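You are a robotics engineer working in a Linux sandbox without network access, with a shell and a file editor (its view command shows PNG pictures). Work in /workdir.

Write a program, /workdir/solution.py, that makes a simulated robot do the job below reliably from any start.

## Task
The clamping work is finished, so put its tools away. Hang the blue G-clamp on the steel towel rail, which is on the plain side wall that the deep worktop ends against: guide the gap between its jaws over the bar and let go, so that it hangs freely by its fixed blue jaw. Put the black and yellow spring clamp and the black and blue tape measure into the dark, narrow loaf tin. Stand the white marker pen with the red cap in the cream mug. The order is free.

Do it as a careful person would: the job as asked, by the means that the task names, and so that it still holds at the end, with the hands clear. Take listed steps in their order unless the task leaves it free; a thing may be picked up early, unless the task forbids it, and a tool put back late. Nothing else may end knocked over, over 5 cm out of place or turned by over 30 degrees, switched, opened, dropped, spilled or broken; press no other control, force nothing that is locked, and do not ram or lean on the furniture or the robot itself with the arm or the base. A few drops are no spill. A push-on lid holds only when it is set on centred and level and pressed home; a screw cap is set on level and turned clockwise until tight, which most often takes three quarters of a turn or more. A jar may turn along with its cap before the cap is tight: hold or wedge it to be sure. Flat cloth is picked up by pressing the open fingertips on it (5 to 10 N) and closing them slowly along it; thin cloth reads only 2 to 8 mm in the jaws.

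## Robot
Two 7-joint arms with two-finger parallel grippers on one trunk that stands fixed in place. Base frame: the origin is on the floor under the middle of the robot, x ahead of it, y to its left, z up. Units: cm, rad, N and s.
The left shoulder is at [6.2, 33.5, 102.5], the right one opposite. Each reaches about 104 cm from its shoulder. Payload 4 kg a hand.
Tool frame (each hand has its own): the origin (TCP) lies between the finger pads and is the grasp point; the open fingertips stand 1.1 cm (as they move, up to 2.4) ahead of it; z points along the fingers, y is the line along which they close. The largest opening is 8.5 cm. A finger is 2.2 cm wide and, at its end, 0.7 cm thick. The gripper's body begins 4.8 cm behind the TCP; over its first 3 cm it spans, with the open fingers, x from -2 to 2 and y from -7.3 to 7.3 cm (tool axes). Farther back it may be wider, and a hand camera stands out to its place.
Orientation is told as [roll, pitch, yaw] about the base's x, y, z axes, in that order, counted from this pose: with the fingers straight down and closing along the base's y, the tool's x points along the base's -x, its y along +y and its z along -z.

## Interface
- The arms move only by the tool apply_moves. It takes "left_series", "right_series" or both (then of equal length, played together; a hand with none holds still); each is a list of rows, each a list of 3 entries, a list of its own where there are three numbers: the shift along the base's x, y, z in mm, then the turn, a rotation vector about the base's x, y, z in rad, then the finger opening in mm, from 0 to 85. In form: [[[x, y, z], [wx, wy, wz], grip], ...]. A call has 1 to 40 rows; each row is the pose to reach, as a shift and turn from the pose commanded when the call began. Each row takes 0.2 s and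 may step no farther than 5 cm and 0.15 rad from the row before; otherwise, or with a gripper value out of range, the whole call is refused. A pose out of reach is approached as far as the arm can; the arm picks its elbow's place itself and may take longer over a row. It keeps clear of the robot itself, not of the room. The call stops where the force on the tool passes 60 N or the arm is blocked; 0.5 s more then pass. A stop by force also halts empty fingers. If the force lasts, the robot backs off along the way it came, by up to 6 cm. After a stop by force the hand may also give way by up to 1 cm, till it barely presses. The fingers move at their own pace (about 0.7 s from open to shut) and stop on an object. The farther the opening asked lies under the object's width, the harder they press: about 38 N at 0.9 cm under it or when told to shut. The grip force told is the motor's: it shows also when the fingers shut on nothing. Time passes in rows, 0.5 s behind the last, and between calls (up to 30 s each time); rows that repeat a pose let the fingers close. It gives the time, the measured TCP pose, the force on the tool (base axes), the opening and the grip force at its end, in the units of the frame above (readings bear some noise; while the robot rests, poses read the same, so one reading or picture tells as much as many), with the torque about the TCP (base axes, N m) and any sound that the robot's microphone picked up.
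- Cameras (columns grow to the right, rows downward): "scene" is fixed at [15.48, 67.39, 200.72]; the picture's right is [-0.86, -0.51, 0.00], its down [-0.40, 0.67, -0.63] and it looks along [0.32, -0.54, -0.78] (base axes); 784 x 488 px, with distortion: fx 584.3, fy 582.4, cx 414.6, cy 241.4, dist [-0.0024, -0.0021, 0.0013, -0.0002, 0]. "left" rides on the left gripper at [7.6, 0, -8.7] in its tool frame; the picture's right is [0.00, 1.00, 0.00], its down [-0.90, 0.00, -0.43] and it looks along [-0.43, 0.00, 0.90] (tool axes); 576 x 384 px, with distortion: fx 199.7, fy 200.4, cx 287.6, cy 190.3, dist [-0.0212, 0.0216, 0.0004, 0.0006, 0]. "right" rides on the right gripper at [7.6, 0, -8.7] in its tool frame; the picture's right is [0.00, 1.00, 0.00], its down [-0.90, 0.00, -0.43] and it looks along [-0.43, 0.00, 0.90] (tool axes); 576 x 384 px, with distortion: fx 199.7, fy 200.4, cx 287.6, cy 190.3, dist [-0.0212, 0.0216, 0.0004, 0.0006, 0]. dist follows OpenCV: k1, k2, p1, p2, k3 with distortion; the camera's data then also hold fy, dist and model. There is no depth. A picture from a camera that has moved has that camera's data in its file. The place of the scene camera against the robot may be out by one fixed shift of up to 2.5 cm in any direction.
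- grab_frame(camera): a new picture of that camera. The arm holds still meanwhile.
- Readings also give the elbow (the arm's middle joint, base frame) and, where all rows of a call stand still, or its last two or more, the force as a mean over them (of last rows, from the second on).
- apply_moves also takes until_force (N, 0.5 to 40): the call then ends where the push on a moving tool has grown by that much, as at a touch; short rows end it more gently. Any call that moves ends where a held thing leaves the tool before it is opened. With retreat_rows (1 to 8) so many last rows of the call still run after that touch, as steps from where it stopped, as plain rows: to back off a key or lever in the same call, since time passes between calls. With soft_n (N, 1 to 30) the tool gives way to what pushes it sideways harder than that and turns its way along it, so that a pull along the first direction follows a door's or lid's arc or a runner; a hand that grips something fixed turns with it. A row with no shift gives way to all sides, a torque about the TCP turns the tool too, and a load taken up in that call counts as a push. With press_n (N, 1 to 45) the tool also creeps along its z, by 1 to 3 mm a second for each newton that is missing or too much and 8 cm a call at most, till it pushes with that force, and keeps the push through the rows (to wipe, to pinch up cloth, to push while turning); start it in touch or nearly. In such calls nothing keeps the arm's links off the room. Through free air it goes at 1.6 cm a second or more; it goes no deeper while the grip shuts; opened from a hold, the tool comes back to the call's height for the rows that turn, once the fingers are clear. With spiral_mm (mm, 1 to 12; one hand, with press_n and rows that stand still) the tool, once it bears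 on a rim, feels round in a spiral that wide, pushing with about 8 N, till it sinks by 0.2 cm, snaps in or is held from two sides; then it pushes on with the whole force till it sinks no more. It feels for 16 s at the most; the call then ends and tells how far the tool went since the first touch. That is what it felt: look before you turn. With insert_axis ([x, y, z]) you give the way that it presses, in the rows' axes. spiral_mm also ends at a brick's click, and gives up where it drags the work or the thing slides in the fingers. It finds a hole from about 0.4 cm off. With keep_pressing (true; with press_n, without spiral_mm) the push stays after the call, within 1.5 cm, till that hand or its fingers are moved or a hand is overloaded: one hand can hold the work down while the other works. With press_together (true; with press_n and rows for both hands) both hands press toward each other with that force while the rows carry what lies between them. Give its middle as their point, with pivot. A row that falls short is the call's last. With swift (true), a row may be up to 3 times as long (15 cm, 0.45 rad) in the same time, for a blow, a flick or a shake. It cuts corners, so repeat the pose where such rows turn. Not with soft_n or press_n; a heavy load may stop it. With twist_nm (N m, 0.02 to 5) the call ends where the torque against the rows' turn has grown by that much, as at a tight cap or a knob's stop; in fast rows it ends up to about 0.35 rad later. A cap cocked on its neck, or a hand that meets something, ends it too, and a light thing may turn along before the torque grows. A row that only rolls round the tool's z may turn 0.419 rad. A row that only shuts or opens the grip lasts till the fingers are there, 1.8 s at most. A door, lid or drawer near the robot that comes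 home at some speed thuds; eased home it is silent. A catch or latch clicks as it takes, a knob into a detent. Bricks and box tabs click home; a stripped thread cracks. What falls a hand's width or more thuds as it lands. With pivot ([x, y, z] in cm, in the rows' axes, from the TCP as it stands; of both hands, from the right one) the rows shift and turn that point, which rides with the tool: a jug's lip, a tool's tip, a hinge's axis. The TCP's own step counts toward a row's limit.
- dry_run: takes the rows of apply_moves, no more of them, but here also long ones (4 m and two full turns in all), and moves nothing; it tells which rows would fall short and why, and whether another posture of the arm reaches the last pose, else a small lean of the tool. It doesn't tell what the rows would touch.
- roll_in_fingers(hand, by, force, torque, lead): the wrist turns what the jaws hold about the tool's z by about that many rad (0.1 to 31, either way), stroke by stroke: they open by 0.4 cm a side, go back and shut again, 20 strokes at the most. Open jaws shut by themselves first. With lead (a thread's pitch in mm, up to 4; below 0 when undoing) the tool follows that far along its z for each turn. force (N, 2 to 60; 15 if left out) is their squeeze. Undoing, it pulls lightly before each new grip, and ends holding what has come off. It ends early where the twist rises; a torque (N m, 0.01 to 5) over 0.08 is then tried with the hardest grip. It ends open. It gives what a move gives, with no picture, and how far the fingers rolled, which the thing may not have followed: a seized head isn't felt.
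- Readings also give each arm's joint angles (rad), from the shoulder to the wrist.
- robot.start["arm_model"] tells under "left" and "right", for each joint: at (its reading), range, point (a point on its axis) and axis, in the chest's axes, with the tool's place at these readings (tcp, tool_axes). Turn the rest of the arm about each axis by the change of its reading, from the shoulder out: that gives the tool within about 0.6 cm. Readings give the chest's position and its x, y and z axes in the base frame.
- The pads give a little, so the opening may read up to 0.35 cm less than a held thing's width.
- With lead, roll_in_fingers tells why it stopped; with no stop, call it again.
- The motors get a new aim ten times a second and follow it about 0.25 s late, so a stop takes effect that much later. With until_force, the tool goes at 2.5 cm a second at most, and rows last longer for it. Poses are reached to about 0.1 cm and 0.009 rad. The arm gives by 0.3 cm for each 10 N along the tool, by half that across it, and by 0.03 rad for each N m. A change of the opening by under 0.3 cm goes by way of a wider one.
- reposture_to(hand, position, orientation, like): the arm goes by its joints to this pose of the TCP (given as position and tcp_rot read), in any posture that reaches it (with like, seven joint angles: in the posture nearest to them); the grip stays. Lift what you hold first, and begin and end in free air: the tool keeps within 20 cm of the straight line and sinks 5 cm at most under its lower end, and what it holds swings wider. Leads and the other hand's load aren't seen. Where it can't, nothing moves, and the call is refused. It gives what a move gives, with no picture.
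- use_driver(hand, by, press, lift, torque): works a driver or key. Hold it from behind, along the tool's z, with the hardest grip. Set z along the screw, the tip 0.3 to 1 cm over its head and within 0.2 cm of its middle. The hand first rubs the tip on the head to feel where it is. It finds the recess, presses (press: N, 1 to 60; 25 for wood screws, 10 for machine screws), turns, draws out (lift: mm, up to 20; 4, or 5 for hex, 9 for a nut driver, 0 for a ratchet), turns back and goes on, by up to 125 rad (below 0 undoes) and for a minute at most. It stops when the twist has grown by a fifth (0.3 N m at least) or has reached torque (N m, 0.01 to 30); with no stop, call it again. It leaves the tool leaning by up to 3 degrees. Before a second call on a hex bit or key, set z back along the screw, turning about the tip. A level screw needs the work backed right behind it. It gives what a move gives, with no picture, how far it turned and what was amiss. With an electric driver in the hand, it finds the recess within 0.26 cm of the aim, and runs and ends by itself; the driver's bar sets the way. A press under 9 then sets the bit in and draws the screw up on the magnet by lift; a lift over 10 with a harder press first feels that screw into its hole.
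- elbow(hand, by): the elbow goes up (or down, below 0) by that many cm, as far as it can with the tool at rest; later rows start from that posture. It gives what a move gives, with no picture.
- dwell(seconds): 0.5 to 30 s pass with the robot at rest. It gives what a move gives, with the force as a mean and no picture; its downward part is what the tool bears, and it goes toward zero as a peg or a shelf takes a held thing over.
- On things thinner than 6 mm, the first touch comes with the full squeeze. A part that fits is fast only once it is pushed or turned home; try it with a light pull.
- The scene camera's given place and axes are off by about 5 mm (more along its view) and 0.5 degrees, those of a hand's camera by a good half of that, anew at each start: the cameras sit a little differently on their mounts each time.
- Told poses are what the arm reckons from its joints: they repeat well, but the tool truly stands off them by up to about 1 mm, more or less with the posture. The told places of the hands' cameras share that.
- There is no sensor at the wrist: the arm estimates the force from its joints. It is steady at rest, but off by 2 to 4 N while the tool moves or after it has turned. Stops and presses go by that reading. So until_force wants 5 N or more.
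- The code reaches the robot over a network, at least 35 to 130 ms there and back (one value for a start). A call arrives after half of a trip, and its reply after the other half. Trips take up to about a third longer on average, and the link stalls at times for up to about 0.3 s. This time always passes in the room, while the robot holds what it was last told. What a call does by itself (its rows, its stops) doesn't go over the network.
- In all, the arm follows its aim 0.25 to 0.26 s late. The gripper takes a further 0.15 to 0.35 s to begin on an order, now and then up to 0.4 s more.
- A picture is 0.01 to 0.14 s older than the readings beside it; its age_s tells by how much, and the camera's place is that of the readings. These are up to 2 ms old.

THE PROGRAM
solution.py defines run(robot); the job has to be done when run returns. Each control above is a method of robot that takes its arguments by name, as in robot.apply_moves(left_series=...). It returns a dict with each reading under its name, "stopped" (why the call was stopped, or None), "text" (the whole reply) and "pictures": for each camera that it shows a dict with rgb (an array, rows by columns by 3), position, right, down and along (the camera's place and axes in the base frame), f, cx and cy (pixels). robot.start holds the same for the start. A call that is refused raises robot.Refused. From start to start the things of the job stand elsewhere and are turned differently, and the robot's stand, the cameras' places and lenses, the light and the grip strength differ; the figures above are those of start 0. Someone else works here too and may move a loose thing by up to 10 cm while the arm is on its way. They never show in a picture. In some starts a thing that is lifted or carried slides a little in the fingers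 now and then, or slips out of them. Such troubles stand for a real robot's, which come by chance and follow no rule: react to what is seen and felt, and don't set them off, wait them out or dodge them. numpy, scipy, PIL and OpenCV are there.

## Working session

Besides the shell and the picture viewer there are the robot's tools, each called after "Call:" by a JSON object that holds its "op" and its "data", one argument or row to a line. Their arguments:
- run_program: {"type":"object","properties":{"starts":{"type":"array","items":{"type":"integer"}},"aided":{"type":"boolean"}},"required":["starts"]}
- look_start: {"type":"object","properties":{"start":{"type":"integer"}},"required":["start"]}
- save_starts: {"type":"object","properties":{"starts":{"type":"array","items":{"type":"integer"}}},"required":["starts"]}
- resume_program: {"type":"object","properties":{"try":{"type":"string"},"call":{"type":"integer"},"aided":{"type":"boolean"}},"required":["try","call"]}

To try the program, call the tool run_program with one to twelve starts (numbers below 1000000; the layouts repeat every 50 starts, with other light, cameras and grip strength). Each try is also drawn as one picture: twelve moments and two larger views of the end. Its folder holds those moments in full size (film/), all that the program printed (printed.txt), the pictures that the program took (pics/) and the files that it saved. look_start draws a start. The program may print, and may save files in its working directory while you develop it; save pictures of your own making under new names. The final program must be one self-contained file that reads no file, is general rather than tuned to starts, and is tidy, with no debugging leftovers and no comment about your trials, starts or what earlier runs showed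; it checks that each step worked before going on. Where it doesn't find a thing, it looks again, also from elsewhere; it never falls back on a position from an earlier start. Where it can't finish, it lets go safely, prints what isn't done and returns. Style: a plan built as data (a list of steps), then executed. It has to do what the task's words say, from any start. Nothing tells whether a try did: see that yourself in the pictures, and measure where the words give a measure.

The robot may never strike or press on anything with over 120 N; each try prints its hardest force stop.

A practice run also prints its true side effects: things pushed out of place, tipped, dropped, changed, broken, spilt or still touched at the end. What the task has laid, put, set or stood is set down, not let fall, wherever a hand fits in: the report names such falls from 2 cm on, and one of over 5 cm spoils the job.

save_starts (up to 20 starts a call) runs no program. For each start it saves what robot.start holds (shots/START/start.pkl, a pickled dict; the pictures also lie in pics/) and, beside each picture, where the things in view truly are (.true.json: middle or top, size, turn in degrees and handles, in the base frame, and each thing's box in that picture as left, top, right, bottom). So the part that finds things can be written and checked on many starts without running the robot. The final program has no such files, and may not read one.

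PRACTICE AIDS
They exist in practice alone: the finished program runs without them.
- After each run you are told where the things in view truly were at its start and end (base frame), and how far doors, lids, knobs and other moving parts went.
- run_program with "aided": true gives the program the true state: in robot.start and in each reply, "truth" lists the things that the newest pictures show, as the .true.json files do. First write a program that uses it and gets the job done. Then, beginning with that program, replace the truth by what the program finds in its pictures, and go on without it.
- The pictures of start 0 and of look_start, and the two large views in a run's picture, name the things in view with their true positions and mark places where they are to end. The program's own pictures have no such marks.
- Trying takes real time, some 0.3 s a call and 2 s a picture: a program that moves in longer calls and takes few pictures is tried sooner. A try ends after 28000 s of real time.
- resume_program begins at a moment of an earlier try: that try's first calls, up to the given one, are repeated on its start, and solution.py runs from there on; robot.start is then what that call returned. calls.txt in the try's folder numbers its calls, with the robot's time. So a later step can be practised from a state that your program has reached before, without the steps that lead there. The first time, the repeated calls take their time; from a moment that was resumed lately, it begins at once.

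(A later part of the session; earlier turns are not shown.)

```bash
cd /workdir && cat src/j_job.py
```

```text
# ------------------------------------------------------------------ the job

TOUCH = 9.0
DRAG_FORCE = 22.0
ATTEMPTS = 5
RAIL_LOOKS = [(48, (0, 0.8, 0.6)), (34, (0.3, 1, 0.1)), (32, (-0.3, 0.5, 1)), (36, (-0.3, 1, 0.4)), (36, (0.3, 0.7, 0.8))]
HOME_LOOKS = {RAIL: [(0.8, 1, 0.3), (-0.8, 1, 0.3)], TIN: [(0, 0, 1), (0.3, 0.2, 1)], MUG: [(0.4, 0, 1), (-0.4, 0, 1)]}
# How far beyond its reckoned place of rest a load is lowered, and how far before it a touch is taken for that place.
LANDINGS = {RAIL: (1.5, 1.3), TIN: (0.7, 1.5), MUG: (1.2, 2.5), SPARE_PLACE: (2.0, 5.0)}
SQUARE = np.array([(x, y, 0) for x in (-1, 0, 1) for y in (-1, 0, 1)], float)


class Job:
    """Carries out the steps of the plan."""

    def __init__(self, robot):
        self.rig, self.scene = Rig(robot), Scene()
        self.planner, self.eyes = Planner(self.rig, self.scene), Eyes(self.rig, self.scene)
        self.ways_out = {hand: [] for hand in HANDS}
        self.rough, self.landings = {}, []

    def carry_out(self, step):
        """Tries a step until it works, and tells whether it did."""
        for _ in range(ATTEMPTS):
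            try:
                for hand in HANDS:
                    self.withdraw(hand)
                step.action(self, *step.subjects)
                return True
            except Exception as setback:
                print(f"{step.title}: {setback}")
                if isinstance(setback, Dropped):
                    self.scene.last_seen[setback.name] = setback.pose
                if isinstance(setback, DeadEnd):
                    break
        return False

    # Moving

    def is_near(self, stroke):
        distance, angle = apart(self.rig.tool(stroke.hand), stroke.keys[0])
        return distance < 4 and angle < 0.25 and abs(self.rig.joints(stroke.hand) - stroke.posture).max() < 0.4

    def go(self, stroke):
        """Brings a hand to the beginning of a stroke."""
        if self.is_near(stroke):
            if max(np.array(apart(self.rig.tool(stroke.hand), stroke.keys[0])) * [1, 15]) > 0.3:
                self.rig.slide(stroke.hand, stroke.keys[:1])
            return
        route = self.planner.route(stroke.hand, stroke.posture)
        if route is None:
            raise Blocked(f"no free way was found for the {stroke.hand} arm")
        self.rig.swing(stroke.hand, route, stroke.keys[0])

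    def park(self, hand):
        """Parks an arm, and first the other one if that is in its way."""
        try:
            self.go(self.planner.parked[hand])
        except Blocked:
            self.go(self.planner.parked[other(hand)])
            self.go(self.planner.parked[hand])

    def open_free_hands(self):
        for hand in HANDS:
            if hand not in self.rig.loads:
                self.rig.set_grip(hand, WIDE_OPEN)

    def feel(self, hand, pose, leeway=0.5, step=1.0, touch=TOUCH):
        """Moves in where it may touch, noting the way out; a touch is welcome only within leeway of the pose."""
        self.ways_out[hand].insert(0, self.rig.tool(hand))
        touched = self.rig.slide(hand, [pose], step, touch)
        short = apart(self.rig.tool(hand), pose)[0]
        if touched and short > leeway:
            raise Setback(f"the {hand} hand met something {short:.1f} cm before its aim")
        return touched

    def withdraw(self, hand):
        """Takes a hand's way out; if that is cut short, its end is kept for one more try."""
        way = self.ways_out[hand]
        if way:
            self.ways_out[hand] = way[1:][-1:]
            self.rig.slide(hand, way, step=1.5)
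            self.ways_out[hand] = []

    def view(self, points, distance, direction, leeway=np.pi, **options):
        """Takes a picture of the points with the hand that is best placed for it, an empty one if possible."""
        self.open_free_hands()
        strokes = [self.planner.viewpoint(hand, points, distance, direction, leeway) for hand in HANDS]
        burdens = {hand: 0.8 + 0.4 * self.rig.weight(hand) for hand in self.rig.loads}
        stroke = min(filter(None, strokes), key=lambda stroke: stroke.cost + burdens.get(stroke.hand, 0), default=None)
        if stroke:
            self.go(stroke)
            return self.rig.look(stroke.hand, **options)

    # Finding things

    def survey(self):
        """Gets a rough idea of the room from the scene camera, with the arms in two places."""
        for _ in range(2):
            picture = self.rig.look("scene")
            self.eyes.scan(picture, WITHIN_REACH)
            if self.scene.rail is None:
                self.eyes.add_rail_view(picture, afresh=True)
            self.stand_clear()
        self.rough = dict(self.scene.poses)

    def look_round(self):
        """Seeks the rail with the hands' cameras, from the middle of the room outward."""
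        for heading in np.radians([-60, -110, -20, 60, 110, 20]):
            outward = turn(Z, heading)
            points = carry(shift(30, 0, 110) @ outward @ shift(55 * X), 15 * SQUARE)
            picture = self.view(points, 55, 0.8 * Z - outward[:3, 0], masking_loads=True)
            if picture and self.eyes.add_rail_view(picture, afresh=True):
                return
        raise Setback("the rail was not seen in any direction")

    def locate_rail(self):
        """Fixes the rail from three near views."""
        if not self.eyes.rail_views:
            self.look_round()
        good = 0
        for distance, direction in RAIL_LOOKS:
            picture = self.view(self.scene.landmarks(RAIL), distance, self.scene.rail[:3, :3] @ direction, masking_loads=True)
            if picture and self.eyes.add_rail_view(picture, afresh=good < 2):
                good += 1
            if good == 3:
                self.scene.doubted.discard(RAIL)
                return
        self.eyes.rail_views = []
        raise Setback("the hands' cameras did not bear out the place of the rail")

    def locate(self, name):
        """Fixes a resting thing from above, searching for it if it is not where it was thought to be."""
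        if name == RAIL:
            return self.locate_rail()
        self.scene.decoys, places = [], self.scene.search_places(name)
        for looks in range(12):
            if name not in self.scene.poses and (looks == 0 or self.scene.decoys):
                self.eyes.scan(self.rig.look("scene"), WITHIN_REACH)
            if name in self.scene.poses:
                place, picture = self.scene.poses[name][:2, 3], self.view(self.scene.landmarks(name), 32, Z, leeway=0.6)
                if picture is None or self.eyes.spot(name, picture).match < SURE:
                    self.scene.forget(name)
            else:
                place = places.pop(0)
                picture = self.view(np.r_[place, WORKTOP] + 12 * SQUARE, 42, Z)
            if picture:
                self.eyes.scan(picture, place + 28 * SQUARE[:, :2])
                if name in self.eyes.refresh(picture, whole=max(0.85 - 0.08 * looks, 0.55)) and self.identify(name, picture):
                    return
        raise DeadEnd(f"the {name} was not found")

    def identify(self, name, picture):
        """Whether what a picture shows from above is the thing; if that is unproven, a look from the side decides."""
        if name in self.scene.unproven:
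            pose = self.scene.poses[name]
            side = pose[:3, 1] * [1, 1, 0] * -np.sign(pose[:2, 1] @ pose[:2, 3])
            if self.eyes.is_genuine(name, [picture, self.view(self.scene.landmarks(name), 32, side + Z, leeway=0.5) or picture]):
                self.scene.prove(name)
            else:
                self.scene.forget(name)
        return name in self.scene.poses

    def make_sure_of(self, name):
        if name in self.scene.doubted or (name in SHAPES and name not in self.scene.poses):
            self.locate(name)

    def check_place(self, name, pictures, tolerance):
        """Makes sure that a thing still rests where it did, with the scene camera if the pictures do not show it."""
        stays = self.eyes.confirm(name, pictures, tolerance)
        if stays is None:
            stays = self.eyes.confirm(name, [self.rig.look("scene")], 2.2)
        if stays is False:
            self.scene.doubted.add(name)
            raise Setback(f"the {name} is no longer where it was")

    def locate_things(self):
        """Fixes every thing with a hand's camera, and learns from that how far the scene camera is out."""
        for name in sorted(SEEK_ORDER, key=lambda name: (name not in self.scene.poses, name != TIN)):
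            self.make_sure_of(name)
            errors = [self.scene.poses[each][:3, 3] - pose[:3, 3] for each, pose in self.rough.items()
                      if each in self.scene.poses and each not in self.scene.doubted]
            if len(errors) > 2:
                self.rig.scene_shift = np.median(errors, axis=0) * [1, 1, 0]

    # Taking hold

    def hover(self, name, home, moves):
        """Brings a hand over a thing and looks, until the planned stroke fits what it sees."""
        for _ in range(4):
            stroke, load = self.planner.approach(name, home, moves)
            planned = self.scene.poses[name]
            self.park(other(stroke.hand))
            self.go(stroke)
            picture = self.rig.look(stroke.hand)
            self.eyes.refresh(picture, reach=35)
            sighting = self.eyes.spot(name, picture, CLEAR_LEAD)
            if sighting.match < SURE or sighting.visible < 0.5:
                self.locate(name)
                continue
            self.scene.move(name, sighting.pose)
            bound = slice(None if load else 4)
            stroke.keys[bound] = sighting.pose @ inverse(planned) @ stroke.keys[bound]
            if displacement(SHAPES[name], planned, sighting.pose) < 2 and self.planner.still_clear(stroke, name):
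                return stroke, load
        raise Setback(f"the {name} was never where the hand had aimed")

    def pinch(self, stroke, name):
        """Shuts the fingers, and opens them again if they do not stop at the thing's width."""
        self.rig.set_grip(stroke.hand, 0.0)
        width = self.rig.opening(stroke.hand)
        if not -0.75 < width - stroke.width < 0.6:
            self.rig.set_grip(stroke.hand, stroke.opening)
            raise Setback(f"the fingers shut to {width:.1f} cm where the {name} should be {stroke.width:.1f} cm wide")
        return width

    def fetch(self, name, home):
        """Picks a thing up from the worktop, after sliding it to a better place if need be."""
        for moves in range(8):
            self.make_sure_of(name)
            self.scene.doubted.add(name)
            self.open_free_hands()
            stroke, load = self.hover(name, home, moves)
            self.rig.set_grip(stroke.hand, stroke.opening)
            self.feel(stroke.hand, stroke.keys[1])
            self.check_place(name, [self.rig.look(stroke.hand)], 1.0)
            if load:
                return self.lift(stroke, load)
            self.slide_thing(stroke, name)
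        raise DeadEnd(f"the {name} could not be slid within easy reach")

    def slide_thing(self, stroke, name):
        """Pinches a thing, or hooks it with the shut fingers, and slides it along the worktop."""
        hand, (_, _, start, *way, _) = stroke.hand, stroke.keys
        self.scene.doubted.add(name)
        self.feel(hand, start, leeway=0.7, step=0.4)
        if stroke.opening:
            self.pinch(stroke, name)
        try:
            for pose in way:
                if self.rig.slide(hand, [pose], 1.0, DRAG_FORCE):
                    break
        finally:
            pose = self.scene.taken_from[name] = self.scene.poses[name]
            self.scene.move(name, shift((start - way[0])[2, 3] * Z) @ self.rig.tool(hand) @ inverse(start) @ pose)
            self.ways_out[hand] = [shift(4 * Z) @ self.rig.tool(hand), self.planner.above(hand, self.rig.tool(hand)[None])[0]]
            self.rig.set_grip(hand, stroke.opening)
        self.withdraw(hand)

    def lift(self, stroke, load):
        """Pinches a thing and raises it; it is laid down again if it turns in the fingers."""
        name, hand, (_, _, grasp, *rising, high) = load.name, stroke.hand, stroke.keys
        self.planner.tried_holds[name].append((load.pose, stroke.width))
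        self.feel(hand, grasp, leeway=0.7, step=0.4)
        width = self.pinch(stroke, name)
        self.scene.taken_from[name] = self.scene.poses.pop(name)
        self.rig.loads[hand] = load
        self.ways_out[hand] = [high]
        self.rig.slide(hand, rising, step=1.0)
        if abs(self.rig.opening(hand) - width) > 0.45:
            self.rig.slide(hand, rising[::-1] + [grasp], 1.0, TOUCH)
            del self.rig.loads[hand]
            self.rig.set_grip(hand, stroke.opening)
            raise Setback(f"the {name} turned in the fingers and was laid down again")
        self.withdraw(hand)

    def hand_over(self, giving, taking, load):
        """Passes a thing to the other hand, for a grasp that suits its home."""
        giver, taker = giving.hand, taking.hand
        name, planned = load.name, taking.keys[1] @ load.pose
        self.open_free_hands()
        self.go(giving)
        self.go(taking)
        self.eyes.fit_load(giver, [self.rig.look(hand) for hand in HANDS])
        if displacement(SHAPES[name], planned, self.rig.held(giver)) > 3:
            raise Setback(f"the {name} has shifted in the fingers")
        before, grasp = self.rig.held(giver) @ inverse(planned) @ taking.keys
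        self.rig.set_grip(taker, taking.opening)
        self.feel(taker, before)
        self.feel(taker, grasp, leeway=0.8)
        self.pinch(taking, name)
        self.rig.loads = {taker: load}
        self.ways_out = {taker: [], giver: [giving.keys[1]]}
        self.rig.set_grip(giver, giving.opening)
        self.withdraw(giver)

    # Putting down

    def plan_delivery(self, home):
        """The stroke that takes the load home, after passing it between the hands where that is better."""
        for passes_left in (2, 1, 0):
            hand, = self.rig.loads
            self.park(other(hand))
            self.eyes.fit_load(hand, [self.rig.look(hand)])
            stroke = self.planner.place(hand, home)
            limit = stroke.cost if stroke else np.inf
            passing = self.planner.handover(hand, home, limit, last=passes_left == 1) if passes_left and limit > HANDOVER_COST + 1.5 else None
            if not passing:
                break
            self.hand_over(*passing)
        if not stroke:
            raise DeadEnd(f"the {hand} hand has no way to the {home} in this grasp")
        return stroke

    def post_watcher(self, stroke, home):
        """Has the free hand look across the plane in which the load can slip, at the load and its home."""
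        watcher, load = other(stroke.hand), self.rig.loads[stroke.hand]
        points = np.vstack([carry(self.rig.held(stroke.hand), SHAPES[load.name].middles[::2]), self.scene.landmarks(home)])
        across = stroke.keys[0][:3, 1] * [1, 1, 0]
        across *= np.sign(across @ (self.rig.arms[watcher].shoulder - points.mean(axis=0)))
        self.open_free_hands()
        post = self.planner.viewpoint(watcher, points, 36, across + 0.9 * Z, beside=stroke)
        if post:
            self.go(post)

    def line_up(self, stroke, home):
        """Brings the load before its home and corrects its aim by what the cameras show there."""
        hand = stroke.hand
        self.go(stroke)
        if home in SHAPES:
            self.post_watcher(stroke, home)
        for _ in range(4):
            pictures = [self.rig.look(each) for each in HANDS]
            self.eyes.fit_load(hand, pictures)
            if home in SHAPES:
                self.check_place(home, pictures, 1.2)
            stroke = self.planner.place(hand, home, stroke)
            if not stroke:
                raise Setback(f"the {hand} hand has no way to the {home} any more")
            arrived = self.is_near(stroke)
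            self.go(stroke)
            if arrived:
                return stroke
        raise Setback("the load kept shifting in the fingers")

    def let_go(self, stroke, home):
        """Lowers the load until it is borne, opens the fingers and draws the hand back."""
        hand, (_, entry, low, rest, back, away) = stroke.hand, stroke.keys
        name, (beyond, early) = self.rig.loads[hand].name, LANDINGS[home]
        early += 0.6 * self.landings.count(name) * (home != RAIL)
        self.landings.append(name)
        self.scene.doubted.add(home)
        self.feel(hand, entry)
        self.feel(hand, low)
        borne = self.feel(hand, shift(-beyond * Z) @ rest, leeway=beyond + early, step=0.2, touch=6.0)
        if home == RAIL and not borne:
            raise Setback("the rail did not take the clamp's weight")
        if home in SHAPES:
            self.check_place(home, [self.rig.look(each) for each in HANDS], 2.0)
        self.scene.doubted.discard(home)
        self.scene.poses[name] = self.scene.last_seen[name] = self.rig.held(hand)
        self.scene.homes[name] = home
        del self.rig.loads[hand]
        self.ways_out[hand] = [self.rig.tool(hand) @ inverse(rest) @ back, away]
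        self.rig.set_grip(hand, stroke.opening)
        self.withdraw(hand)

    def deliver(self, home):
        self.let_go(self.line_up(self.plan_delivery(home), home), home)

    def is_home(self, name, home):
        """Looks whether a thing that was last seen near its home is there, from a second side if need be."""
        frame = self.scene.rail if home == RAIL else self.scene.poses[home]
        if name in self.scene.last_seen and cdist([self.scene.last_seen[name][:2, 3]], self.scene.landmarks(home)[:, :2]).min() < 11:
            for direction in HOME_LOOKS[home]:
                points = self.scene.landmarks(name if home == RAIL and name in self.scene.poses else home)
                picture = self.view(points, 30, frame[:3, :3] @ direction)
                if self.eyes.at_home(name, home, picture or self.rig.look("scene")):
                    return True
        self.scene.forget(name)
        return False

    # The steps of the plan

    def put_away(self, name, home):
        self.make_sure_of(home)
        if not self.rig.loads:
            resting = name in self.scene.poses and name not in self.scene.homes and not self.scene.lies_in(name, home)
            if not resting and self.is_home(name, home):
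                return
            self.fetch(name, home)
        self.deliver(home)
        if not self.is_home(name, home):
            raise Setback(f"the pictures do not show the {name} at the {home}")

    def empty_hands(self):
        """Sets down what is still held, where it was taken from."""
        for name in [load.name for load in self.rig.loads.values()]:
            self.deliver(SPARE_PLACE)
            self.scene.forget(name)

    def stand_clear(self):
        for hand in HANDS:
            self.park(hand)


@dataclass
class Step:
    title: str
    action: callable
    subjects: tuple = ()


PLAN = [
    Step("survey the room", Job.survey),
    Step("locate the towel rail", Job.locate_rail),
    Step("locate the things on the worktop", Job.locate_things),
    Step("put the spring clamp into the loaf tin", Job.put_away, (SPRING_CLAMP, TIN)),
    Step("put the tape measure into the loaf tin", Job.put_away, (TAPE, TIN)),
    Step("stand the marker pen in the mug", Job.put_away, (MARKER, MUG)),
    Step("hang the G-clamp on the towel rail", Job.put_away, (G_CLAMP, RAIL)),
    Step("take the hands clear", Job.stand_clear),
]
LET_GO_SAFELY = Step("set down what is held", Job.empty_hands)


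def run(robot):
    job, waiting = Job(robot), PLAN
    for _ in range(3):
        failed = []
        for step in waiting:
            if not job.carry_out(step):
                failed.append(step)
                if not job.carry_out(LET_GO_SAFELY):
                    print("Not done:", "; ".join(each.title for each in [LET_GO_SAFELY] + waiting[waiting.index(step):]))
                    return
        if not failed:
            print("All the tools are put away.")
            return
        waiting = [step for step in PLAN if step in failed or step is PLAN[-1]]
    print("Not done:", "; ".join(step.title for step in failed))
```

```bash
cd /workdir && cat src/g_scene.py src/i_eyes.py
```

```text
# ------------------------------------- what is where, and where it shall go

SPARE_PLACE = "worktop"
WITHIN_REACH = np.array([(x, y) for x in (15, 45, 75, 105) for y in range(-105, 106, 30)
                         if 15 < np.hypot(x - 6, abs(y) - 33) < 100], float)
TIN_FLOOR, MUG_FLOOR, MUG_RIM = 0.4, 0.7, 9.5
SEAT = np.array([7.0, 1.0, 0])
GAP_MIDDLE = 5.3
# How far from the middle of the mug the pen passes its rim, and how it leans.
PEN_STANCES = [(0.5, 0.0), (1.5, 0.0), (2.5, 0.14), (2.5, 0.28), (2.5, 0.4), (2.5, 0.52)]


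@dataclass
class Goals:
    """Ways for a held thing, four poses each, that end where it is let go; and what each costs."""
    ways: np.ndarray
    costs: np.ndarray


def lowered(poses, costs, heights):
    return Goals(shift(np.array(heights)[:, None] * Z) @ poses[:, None], costs)


class Scene:
    """What is believed about the room. Poses are those of the things that no hand holds.

    A doubted thing needs a new look before it is relied on; an unproven one may yet turn out to be something else.
    """

    def __init__(self):
        self.poses, self.homes, self.last_seen, self.taken_from = {}, {}, {}, {}
        self.rail = self.bench = self.lane = None
        self.doubted, self.unproven, self.decoys = {RAIL}, set(), []

    def others(self, name):
        """Shapes and poses of all but a thing and its contents."""
        return [(SHAPES[each], pose) for each, pose in self.poses.items() if name not in (each, self.homes.get(each, ""))]

    def move(self, name, pose):
        """Notes where a thing rests; what has been put into it goes along."""
        old = self.poses.get(name, pose)
        if SHAPES[name].symmetric and old[:3, 0] @ pose[:3, 0] < 0:
            pose = pose @ turn(Z, np.pi)
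        for each in [each for each, home in self.homes.items() if home == name]:
            self.poses[each] = pose @ inverse(old) @ self.poses[each]
        self.poses[name] = pose
        if name not in self.unproven:
            self.last_seen[name] = pose

    def find(self, name, pose):
        """Notes a sighting of a missing thing, which is unproven unless the thing was last seen near there."""
        self.doubted.add(name)
        if not self.is_familiar(name, pose[:2, 3]):
            self.unproven.add(name)
        self.move(name, pose)

    def prove(self, name):
        self.unproven.discard(name)
        self.doubted.discard(name)
        self.last_seen[name] = self.poses[name]

    def is_familiar(self, name, place):
        return name in self.last_seen and np.linalg.norm(self.last_seen[name][:2, 3] - place) < 20

    def lies_in(self, name, home):
        """Whether a thing that is thought to rest on the worktop is within the walls of its home."""
        return home in SHAPES and SHAPES[home].parts[0].box.at(self.poses[home]).distance(self.poses[name][:3, 3] + Z) < 0

    def forget(self, name):
        """Takes a thing for missing; if it was unproven, its place is taken for that of a look-alike."""
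        if name in self.unproven:
            self.unproven.remove(name)
            self.decoys.append(self.poses[name][:2, 3])
        self.poses.pop(name, None)
        self.homes.pop(name, None)

    def solids(self, but=None):
        return [solid for shape, pose in self.others(but) for solid in shape.solids(pose)]

    def set_rail(self, rail):
        """Also sets the bench's frame (on the worktop, level with the foremost thing, x to the back) and the free lane in it."""
        self.rail = rail
        resting = [pose[:3, 3] for pose in {**self.poses, **self.taken_from}.values() if pose[2, 3] < WORKTOP + 4]
        depths = carry(inverse(rail), np.array(resting or [80 * X]))[:, 0]
        foremost = depths[abs(depths).argmin()]
        self.bench = rail @ shift(foremost, 0, WORKTOP - rail[2, 3]) @ turn(Z, 0 if foremost > 0 else np.pi)
        self.lane = abs(depths.mean() - foremost) - 1

    def fittings(self):
        """The wall and the rail."""
        if self.rail is None:
            return []
        parts = [rod("", (-RAIL_HALF, 0, 0), (RAIL_HALF, 0, 0), 2 * RAIL_RADIUS)]
        parts += [rod("", (x, RAIL_RADIUS, 0), (x, -RAIL_DEPTH, 0), 2.4 * RAIL_RADIUS) for x in (-RAIL_HALF, RAIL_HALF)]
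        return [box.at(self.rail) for box in [Box(shift(0, -RAIL_DEPTH - 50, 0), (300, 50, 300))] + [part.box for part in parts]]

    def room(self):
        """All that is fixed, with a rising allowance for whatever stands at the back of the worktop."""
        solids = TRUNK + self.fittings() + [Box(shift(0, 0, WORKTOP - 50), (300, 300, 50)), Box(shift(-75, 0, 100), (50, 300, 200))]
        if self.bench is not None:
            solids += [Box(self.bench @ shift(74, 0, 0), (50, 300, 5)),
                       Box(self.bench @ shift(27, 0, 5) @ turn(Y, -np.pi / 4) @ shift(0, 0, -50), (300, 300, 50))]
        return solids

    def no_fly(self):
        """The layer over the worktop in which loose things may stand."""
        if self.bench is None:
            return Box(shift(0, 0, WORKTOP), (300, 300, 10.5))
        return Box(self.bench @ shift(90, 0, 0), (100, 300, 10.5))

    def exposure(self, poses, caution=0):
        """How badly a thing would fall from each pose, from 0 low over the worktop to 1 high up or over the floor."""
        bench = shift(45, 0, WORKTOP) if self.bench is None else self.bench
        depth, _, height = np.moveaxis((inverse(bench) @ poses)[..., :3, 3], -1, 0)
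        return np.maximum(ramp(depth, 1 + caution, -4), ramp(height, 30 - 1.5 * caution, 50))

    def inward(self, name):
        """The shift that takes a thing away from the worktop's edge as far as there is room for it."""
        if self.bench is None:
            return np.zeros(3)
        poses = shift(np.arange(1, 6)[:, None] * self.bench[:3, 0]) @ self.poses[name]
        useful = (clearance(poses, SHAPES[name].balls, self.solids(name)) > 0) & ((inverse(self.bench) @ poses)[:, 0, 3] < 9)
        return np.cumprod(useful).sum() * self.bench[:3, 0]

    def sliding(self, name, offsets, yaws):
        """Motions that slide a thing about its balance point in five stages, and their costs.

        It must keep off the edge, the back of the worktop and other things.
        """
        pose, shape, solids = self.poses[name], SHAPES[name], self.solids(name) + self.fittings()
        balance, shares = (pose @ shift(shape.balance))[:3, 3], np.linspace(0.2, 1, 5)
        motions = shift(balance + shares[:, None] * offsets[:, None]) @ turn(Z, shares * yaws[:, None]) @ shift(-balance)
        start, end = ((inverse(self.bench) @ each)[..., 0, 3] - self.lane for each in (pose, motions[:, -1] @ pose))
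        fair = (end > min(start, -3)) & (end < max(start, 4))
        room = np.full(len(end), -1.0)
        room[fair] = clearance(motions[fair] @ pose, shape.balls, solids).min(axis=1)
        free = room > np.clip(clearance(pose, shape.balls, solids), 0, 2)
        return motions, np.where(free, 0.04 * end ** 2 + 0.1 * (6 - room) ** 2, np.inf)

    def is_plausible(self, place):
        """Whether a place is on the worktop, within reach and not taken by a look-alike."""
        if np.hypot(place[0] - 6, abs(place[1]) - 33) > 110 or any(np.linalg.norm(place - decoy) < 7 for decoy in self.decoys):
            return False
        return self.bench is None or (inverse(self.bench) @ shift(*place, WORKTOP))[0, 3] > -16

    def search_places(self, name):
        """Where to look for a missing thing, beginning where it was last seen or else among the other things."""
        known = [self.last_seen[name]] if name in self.last_seen else list(self.poses.values())
        origin = np.mean([pose[:2, 3] for pose in known] or [(60, 0)], axis=0)
        return sorted([origin, *WITHIN_REACH], key=lambda place: (not self.is_plausible(place), np.linalg.norm(place - origin)))

    def landmarks(self, name):
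        """Points that a camera should take in to see a thing or the rail."""
        if name == RAIL:
            return carry(self.rail, RAIL_LINE[::2])
        corners = SHAPES[name].corners
        return carry(self.poses[name], corners[::len(corners) // 14 | 1])

    def goals(self, name, home):
        return {RAIL: self._on_rail, TIN: self._in_tin, MUG: self._in_mug, SPARE_PLACE: self._set_aside}[home](name)

    def settled_poses(self, name, home):
        """Poses in which a thing may have come to rest on the rail or in the mug."""
        if home == RAIL:
            along, skew, seat = combinations(np.arange(-18, 18.1, 0.75), np.radians(np.arange(-50, 51, 20)), [-1.5, 0, 1])
            hooks = SEAT + seat[:, None] * Y
            swing = np.arctan2(*(hooks - SHAPES[name].balance)[:, 1::-1].T)
            return self.rail @ shift(along[:, None] * X) @ turn(Z, skew) @ turn(Y, -np.pi / 2) @ turn(Z, -swing) @ shift(-hooks)
        yaw, (out, lean) = np.radians(np.arange(0, 360, 15))[:, None], np.array(PEN_STANCES).T
        rim = shift(self.poses[MUG][:3, 3]) @ turn(Z, yaw) @ shift(out[:, None] * X + MUG_RIM * Z) @ turn(Y, lean - np.pi / 2)
        return (rim @ shift((6.7 - (MUG_RIM - MUG_FLOOR) / np.cos(lean))[:, None] * X)).reshape(-1, 4, 4)

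    def _on_rail(self, name):
        """The gap between the jaws passes level over the bar, and then the fixed jaw comes down on it."""
        along, skew, tip, lean = combinations([-15, -11, -6, 0, 6, 11, 15], np.radians([-35, -25, -12, 0, 12, 25, 35]),
                                              np.radians([-4, 4, 14]), np.radians([-20, -10, 0, 10, 20]))
        seats = SEAT - (1 / np.cos(skew) - 1)[:, None] * 1.2 * Y
        seated = shift(along[:, None] * X) @ turn(Y, lean) @ turn(X, tip) @ turn(Z, skew) @ turn(Y, -np.pi / 2) @ shift(-seats)
        lift = SEAT[0] - GAP_MIDDLE
        offsets = np.array([(0, 10.5, lift), (0, 7, lift), (0, 0, lift), (0, 0, 0)])
        ways = self.rail @ shift(along[:, None, None] * X) @ turn(X, tip)[:, None] @ shift(offsets) @ turn(X, -tip)[:, None]
        costs = (along / 18) ** 2 + 2 * skew ** 2 + 6 * skew ** 4 + 3 * abs(tip - 0.07) + 2 * abs(lean) + 6 * lean ** 2
        return Goals(ways @ shift(-along[:, None, None] * X) @ seated[:, None], costs)

    def _in_mug(self, name):
        """The pen goes in cap up, foot first."""
        leans = np.radians([-20, -10, 0, 10, 20])
        yaw, a, b = combinations(np.radians(np.arange(0, 360, 15)), leans[1:-1], leans)
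        poses = turn(Z, yaw) @ turn(X, a) @ turn(Y, b - np.pi / 2) @ shift(2.3 * X)
        poses[:, 2, 3] += MUG_FLOOR - carry(poses, SHAPES[name].corners)[..., 2].min(axis=1)
        return lowered(shift(self.poses[MUG][:3, 3]) @ poses, 1.5 * abs(a) + 6 * b ** 2, [12, MUG_RIM, 5, 0])

    def _tilted(self, shape, yaws):
        """The resting attitudes with the tilts that a far reach calls for, and their resting heights."""
        rest, yaw, a, b = combinations(range(len(shape.rests)), yaws, np.radians(np.arange(-45, 46, 9)), np.radians(np.arange(-24, 25, 12)))
        attitudes = np.array(shape.rests)[rest]
        heights = attitudes[:, 2, 3].copy()
        attitudes[:, 2, 3] = 0
        return turn(X, a) @ turn(Y, b) @ turn(Z, yaw) @ attitudes, heights, 0.8 * np.hypot(a, b)

    def _set_aside(self, name):
        shape = SHAPES[name]
        poses, heights, costs = self._tilted(shape, np.radians(np.arange(0, 360, 30)))
        poses[:, 2, 3] = -carry(poses, shape.corners)[..., 2].min(axis=1)
        costs = costs + 0.6 * (poses[:, 2, 3] - heights)
        index, x, y = combinations(np.argsort(costs)[:300], [-4, 0, 4], [-4, 0, 4])
        poses = shift(*self.taken_from[name][:2, 3], WORKTOP) @ shift(np.c_[x, y, 0 * x]) @ poses[index]
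        free = clearance(poses, shape.balls, self.solids(name)) > 0.5
        return lowered(poses[free], (costs[index] + 0.15 * np.hypot(x, y))[free], [12, 8, 4.5, 0])

    def _tin_relief(self, scale):
        """Heights of the tin's floor, walls and contents on a grid about its middle."""
        x, y = np.meshgrid(np.arange(-20 * scale, 20 * scale) / scale, np.arange(-20 * scale, 20 * scale) / scale)
        relief = (TIN_FLOOR + 6.2 * np.maximum(np.maximum(abs(x) - 10.5, abs(y) - 4.6), 0)).astype(np.float32)
        for name in [name for name, home in self.homes.items() if home == TIN]:
            corners, layer = carry(inverse(self.poses[TIN]) @ self.poses[name], SHAPES[name].corners), np.zeros_like(relief)
            cv2.fillConvexPoly(layer, cv2.convexHull(((corners[:, :2] + 20) * scale).astype(np.int32)), corners[:, 2].max())
            relief = np.maximum(relief, layer)
        return relief

    def _in_tin(self, name, scale=5):
        """The thing is lowered onto the relief; low, roomy places near an end of the tin cost least."""
        shape, relief = SHAPES[name], self._tin_relief(scale)
        attitudes, heights, tilts = self._tilted(shape, np.arange(4) * np.pi / 2)
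        x, y = combinations(np.arange(-8.8, 8.9, 0.8), np.arange(-2.4, 2.5, 0.6))
        widened = cv2.dilate(relief, np.ones((7, 7)))
        poses, costs = [], []
        for attitude, height, tilt in zip(attitudes, heights, tilts):
            points = carry(attitude, shape.corners)
            columns, rows = (np.round((points[:, i] + offset[:, None] + 20) * scale).astype(int) for i, offset in enumerate((x, y)))
            z, roomy_z = ((levels[rows, columns] - points[:, 2]).max(axis=1) for levels in (relief, widened))
            drop = z - TIN_FLOOR - height
            cost = tilt + (0.6 + 0.3 * drop) * drop + 0.15 * (roomy_z - z) + 0.15 * np.maximum(10.3 - abs(x) - abs(points[:, 0]).max(), 0)
            for i in np.argsort(cost)[:40]:
                for above in (0, 1, 2, 3):
                    if drop[i] + above < 4.4 and cost[i] < 7:
                        poses.append(shift(x[i], y[i], z[i] + above) @ attitude)
                        costs.append(cost[i] + (0.8 + 0.25 * above) * above)
        return lowered(self.poses[TIN] @ np.reshape(poses, (-1, 4, 4)), np.array(costs), [12, 8, 4.5, 0])


# ------------------------------------------------------------ keeping watch

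SEEK_ORDER = [G_CLAMP, MUG, SPRING_CLAMP, TAPE, TIN, MARKER]
SURE = 0.45
LIKELY, UNMISTAKABLE = 0.92, 1.22
CLEAR_LEAD = 0.35
NEAREST_LOOK = {TIN: 23.0}


class Eyes:
    """Brings the scene and the loads up to date from pictures."""

    def __init__(self, rig, scene):
        self.rig, self.scene = rig, scene
        self.rail_views = []

    def others(self, name):
        held = [(SHAPES[load.name], self.rig.held(hand)) for hand, load in self.rig.loads.items() if load.name != name]
        return self.scene.others(name) + held

    def expected(self, name, picture):
        """How well a picture bears out the pose in which a thing is thought to rest."""
        pose = self.scene.poses[name]
        return close_patch(picture, SHAPES[name], pose, self.others(name)).judge(pose)

    def spot(self, name, picture, lead=0.05):
        """The match for a resting thing where it is thought to be, unless one nearby is better by the lead."""
        shape, pose, others = SHAPES[name], self.scene.poses[name], self.others(name)
        there, near = settle(shape, picture, pose, others), seek(shape, picture, [pose[:2, 3]], 13, others)
        if name in self.scene.taken_from:
            there, near = (prop_up(shape, picture, each, others) for each in (there, near))
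        merely_cut_off = 0.3 < there.visible < near.visible - 0.15 and there.match > near.match
        return near if near.pose is not None and near.rank > there.rank + lead and not merely_cut_off else there

    def scan(self, picture, places):
        """Seeks the things that are missing around the places, and fits them again among their neighbours."""
        held = [load.name for load in self.rig.loads.values()]
        missing = [name for name in SEEK_ORDER if name not in self.scene.poses and name not in held]
        for name in missing * 2:
            if name in self.scene.poses:
                sighting = settle(SHAPES[name], picture, self.scene.poses[name], self.others(name))
            else:
                sighting = seek(SHAPES[name], picture, places, 16, self.others(name), allowed=self.scene.is_plausible)
            if sighting.merit > SURE:
                self.scene.find(name, sighting.pose)

    def refresh(self, picture, reach=50, whole=0.85):
        """Fixes the loose things that a hand's camera sees whole and from above, and tells their names.

        whole is the share that has to show of a thing in doubt. A poorer view counts only where it shows that a thing has been moved.
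        """
        fixed = []
        for name in [name for name in SEEK_ORDER if name in self.scene.poses and name not in self.scene.homes]:
            pose = self.scene.poses[name]
            line = picture.eye - carry(pose, SHAPES[name].centre[None])[0]
            if not NEAREST_LOOK.get(name, 0) < np.linalg.norm(line) < reach:
                continue
            sighting, needed = self.spot(name, picture), whole if name in self.scene.doubted else 0.96
            if sighting.merit < SURE:
                continue
            moved = displacement(SHAPES[name], pose, sighting.pose) > 3 and sighting.refutes(self.expected(name, picture))
            if sighting.visible > needed and unit(line)[2] > 0.74:
                self.scene.move(name, sighting.pose)
                if name not in self.scene.unproven or sighting.likeness > UNMISTAKABLE:
                    self.scene.prove(name)
                fixed.append(name)
            elif moved:
                self.scene.move(name, sighting.pose)
                self.scene.doubted.add(name)
        return fixed

    def is_genuine(self, name, pictures):
        """Whether views from different sides agree on what rests at a place, as they would not for a look-alike."""
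        shape, pose = SHAPES[name], self.scene.poses[name]
        sightings = [settle(shape, picture, pose, self.others(name)) for picture in pictures]
        sightings = [each if displacement(shape, pose, each.pose) < 3 else self.expected(name, picture)
                     for each, picture in zip(sightings, pictures)]
        return np.mean([each.likeness for each in sightings if each.visible > 0.5] or [0]) > LIKELY

    def confirm(self, name, pictures, tolerance):
        """Whether a resting thing is where it is thought to be; None if no picture shows that place well."""
        pose = self.scene.poses[name]
        views = [(self.expected(name, picture), picture) for picture in pictures
                 if np.linalg.norm(picture.eye - pose[:3, 3]) > NEAREST_LOOK.get(name, 0)]
        expected, picture = max(views, key=lambda view: view[0].visible, default=(Sighting(), None))
        if expected.visible < 0.55:
            return None
        sighting = self.spot(name, picture, CLEAR_LEAD)
        offset = (sighting.pose - pose)[:3, 3]
        across = np.linalg.norm(np.cross(offset, unit(picture.eye - pose[:3, 3])))
        stays = max(across, np.linalg.norm(offset) / 2.5) < tolerance or sighting.rank < expected.rank + 0.1
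        return bool(stays and sighting.match > 0.3)

    def fit_load(self, hand, pictures):
        """Finds how a held thing sits in the fingers. It can slide and turn between the pads; a heavy one can also twist them."""
        load, tool = self.rig.loads[hand], self.rig.tool(hand)
        shape, believed = SHAPES[load.name], self.rig.held(hand)
        pads = tool @ shift(0, 0, fingertip(self.rig.opening(hand)) - 0.8)
        turns, freedoms = turn(Y, np.radians([0, -15, 15, -35, 35, -60, 60, -90, 90])), [0, 2, 4]
        if shape.weight > 3:
            turns, freedoms = np.concatenate([turns, turn(X, np.radians([-20, 20, -45, 45, -80, 80]))]), [0, 2, 4, 3, 5]
        seeds = pads @ turns @ inverse(pads) @ believed
        patches = [close_patch(picture, shape, seeds[:3], self.others(load.name)) for picture in pictures]

        def score(pose):
            slip, angle = apart(inverse(pads) @ pose @ inverse(believed) @ pads, np.eye(4))
            return sum(patch.fit(pose) for patch in patches) - shape.radius * (0.08 * slip ** 2 + 0.5 * angle ** 2)

        fits = np.array([polish(score, seed, pads, freedoms[:4]) for seed in seeds] + [believed])
        room = clearance(fits, shape.balls, [Cluster(carry_balls(tool, HAND_BODY))])
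        pose = max(fits[room > min(room[-1], 0) - 1.5], key=score)
        pose = polish(score, pose, pads, freedoms, step=0.4)
        if score(pose) > score(believed) + 0.1 * shape.radius:
            load.pose = inverse(tool) @ pose

    def add_rail_view(self, picture, afresh):
        """Fits the rail to this and the earlier views, and tells whether this one bears it out."""
        views = self.rail_views + [RailView(picture)]
        results = [fit_rail(views, self.scene.rail)] if self.scene.rail is not None else []
        if afresh:
            joints = [self.rig.arms[hand].chain(self.rig.joints(hand))[0] for hand in HANDS]
            results.append(find_rail(views, np.vstack(joints + [pose[:3, 3] for pose in self.scene.poses.values()])))
        pose, supports = max(results, key=lambda result: sum(result[1]))
        if supports[-1] > SURE:
            near = [view for view in views if np.linalg.norm(view.picture.eye - pose[:3, 3]) < 75]
            self.rail_views = near[-4:] if len(near) > 1 else views
            self.scene.set_rail(pose)
        return supports[-1] > SURE

    def at_home(self, name, home, picture):
        """Whether a picture shows the thing at home; if so, its pose there is noted."""
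        self.refresh(picture)
        shape, others = SHAPES[name], self.others(name)
        if home == TIN:
            sighting = seek(shape, picture, [self.scene.poses[TIN][:2, 3]], 10, others, WORKTOP + TIN_FLOOR)
            tin = SHAPES[TIN].parts[0].box.at(self.scene.poses[TIN])
            inside = sighting.pose is not None and tin.distance(carry(sighting.pose, shape.middles)).max() < 1
        else:
            seeds = self.scene.settled_poses(name, home)
            patch = close_patch(picture, shape, seeds, others)
            seed = max(seeds, key=patch.fit)
            patch = close_patch(picture, shape, seed, others)
            sighting = patch.judge(polish(lambda pose: patch.fit(pose) - 0.2 * displacement(shape, seed, pose) ** 2,
                                          seed, seed, list(range(6)), step=0.4))
            inside = displacement(shape, seed, sighting.pose) < 4
        if not (inside and sighting.merit > 0.25):
            return False
        self.scene.poses[name], self.scene.homes[name] = sighting.pose, home
        return True
```

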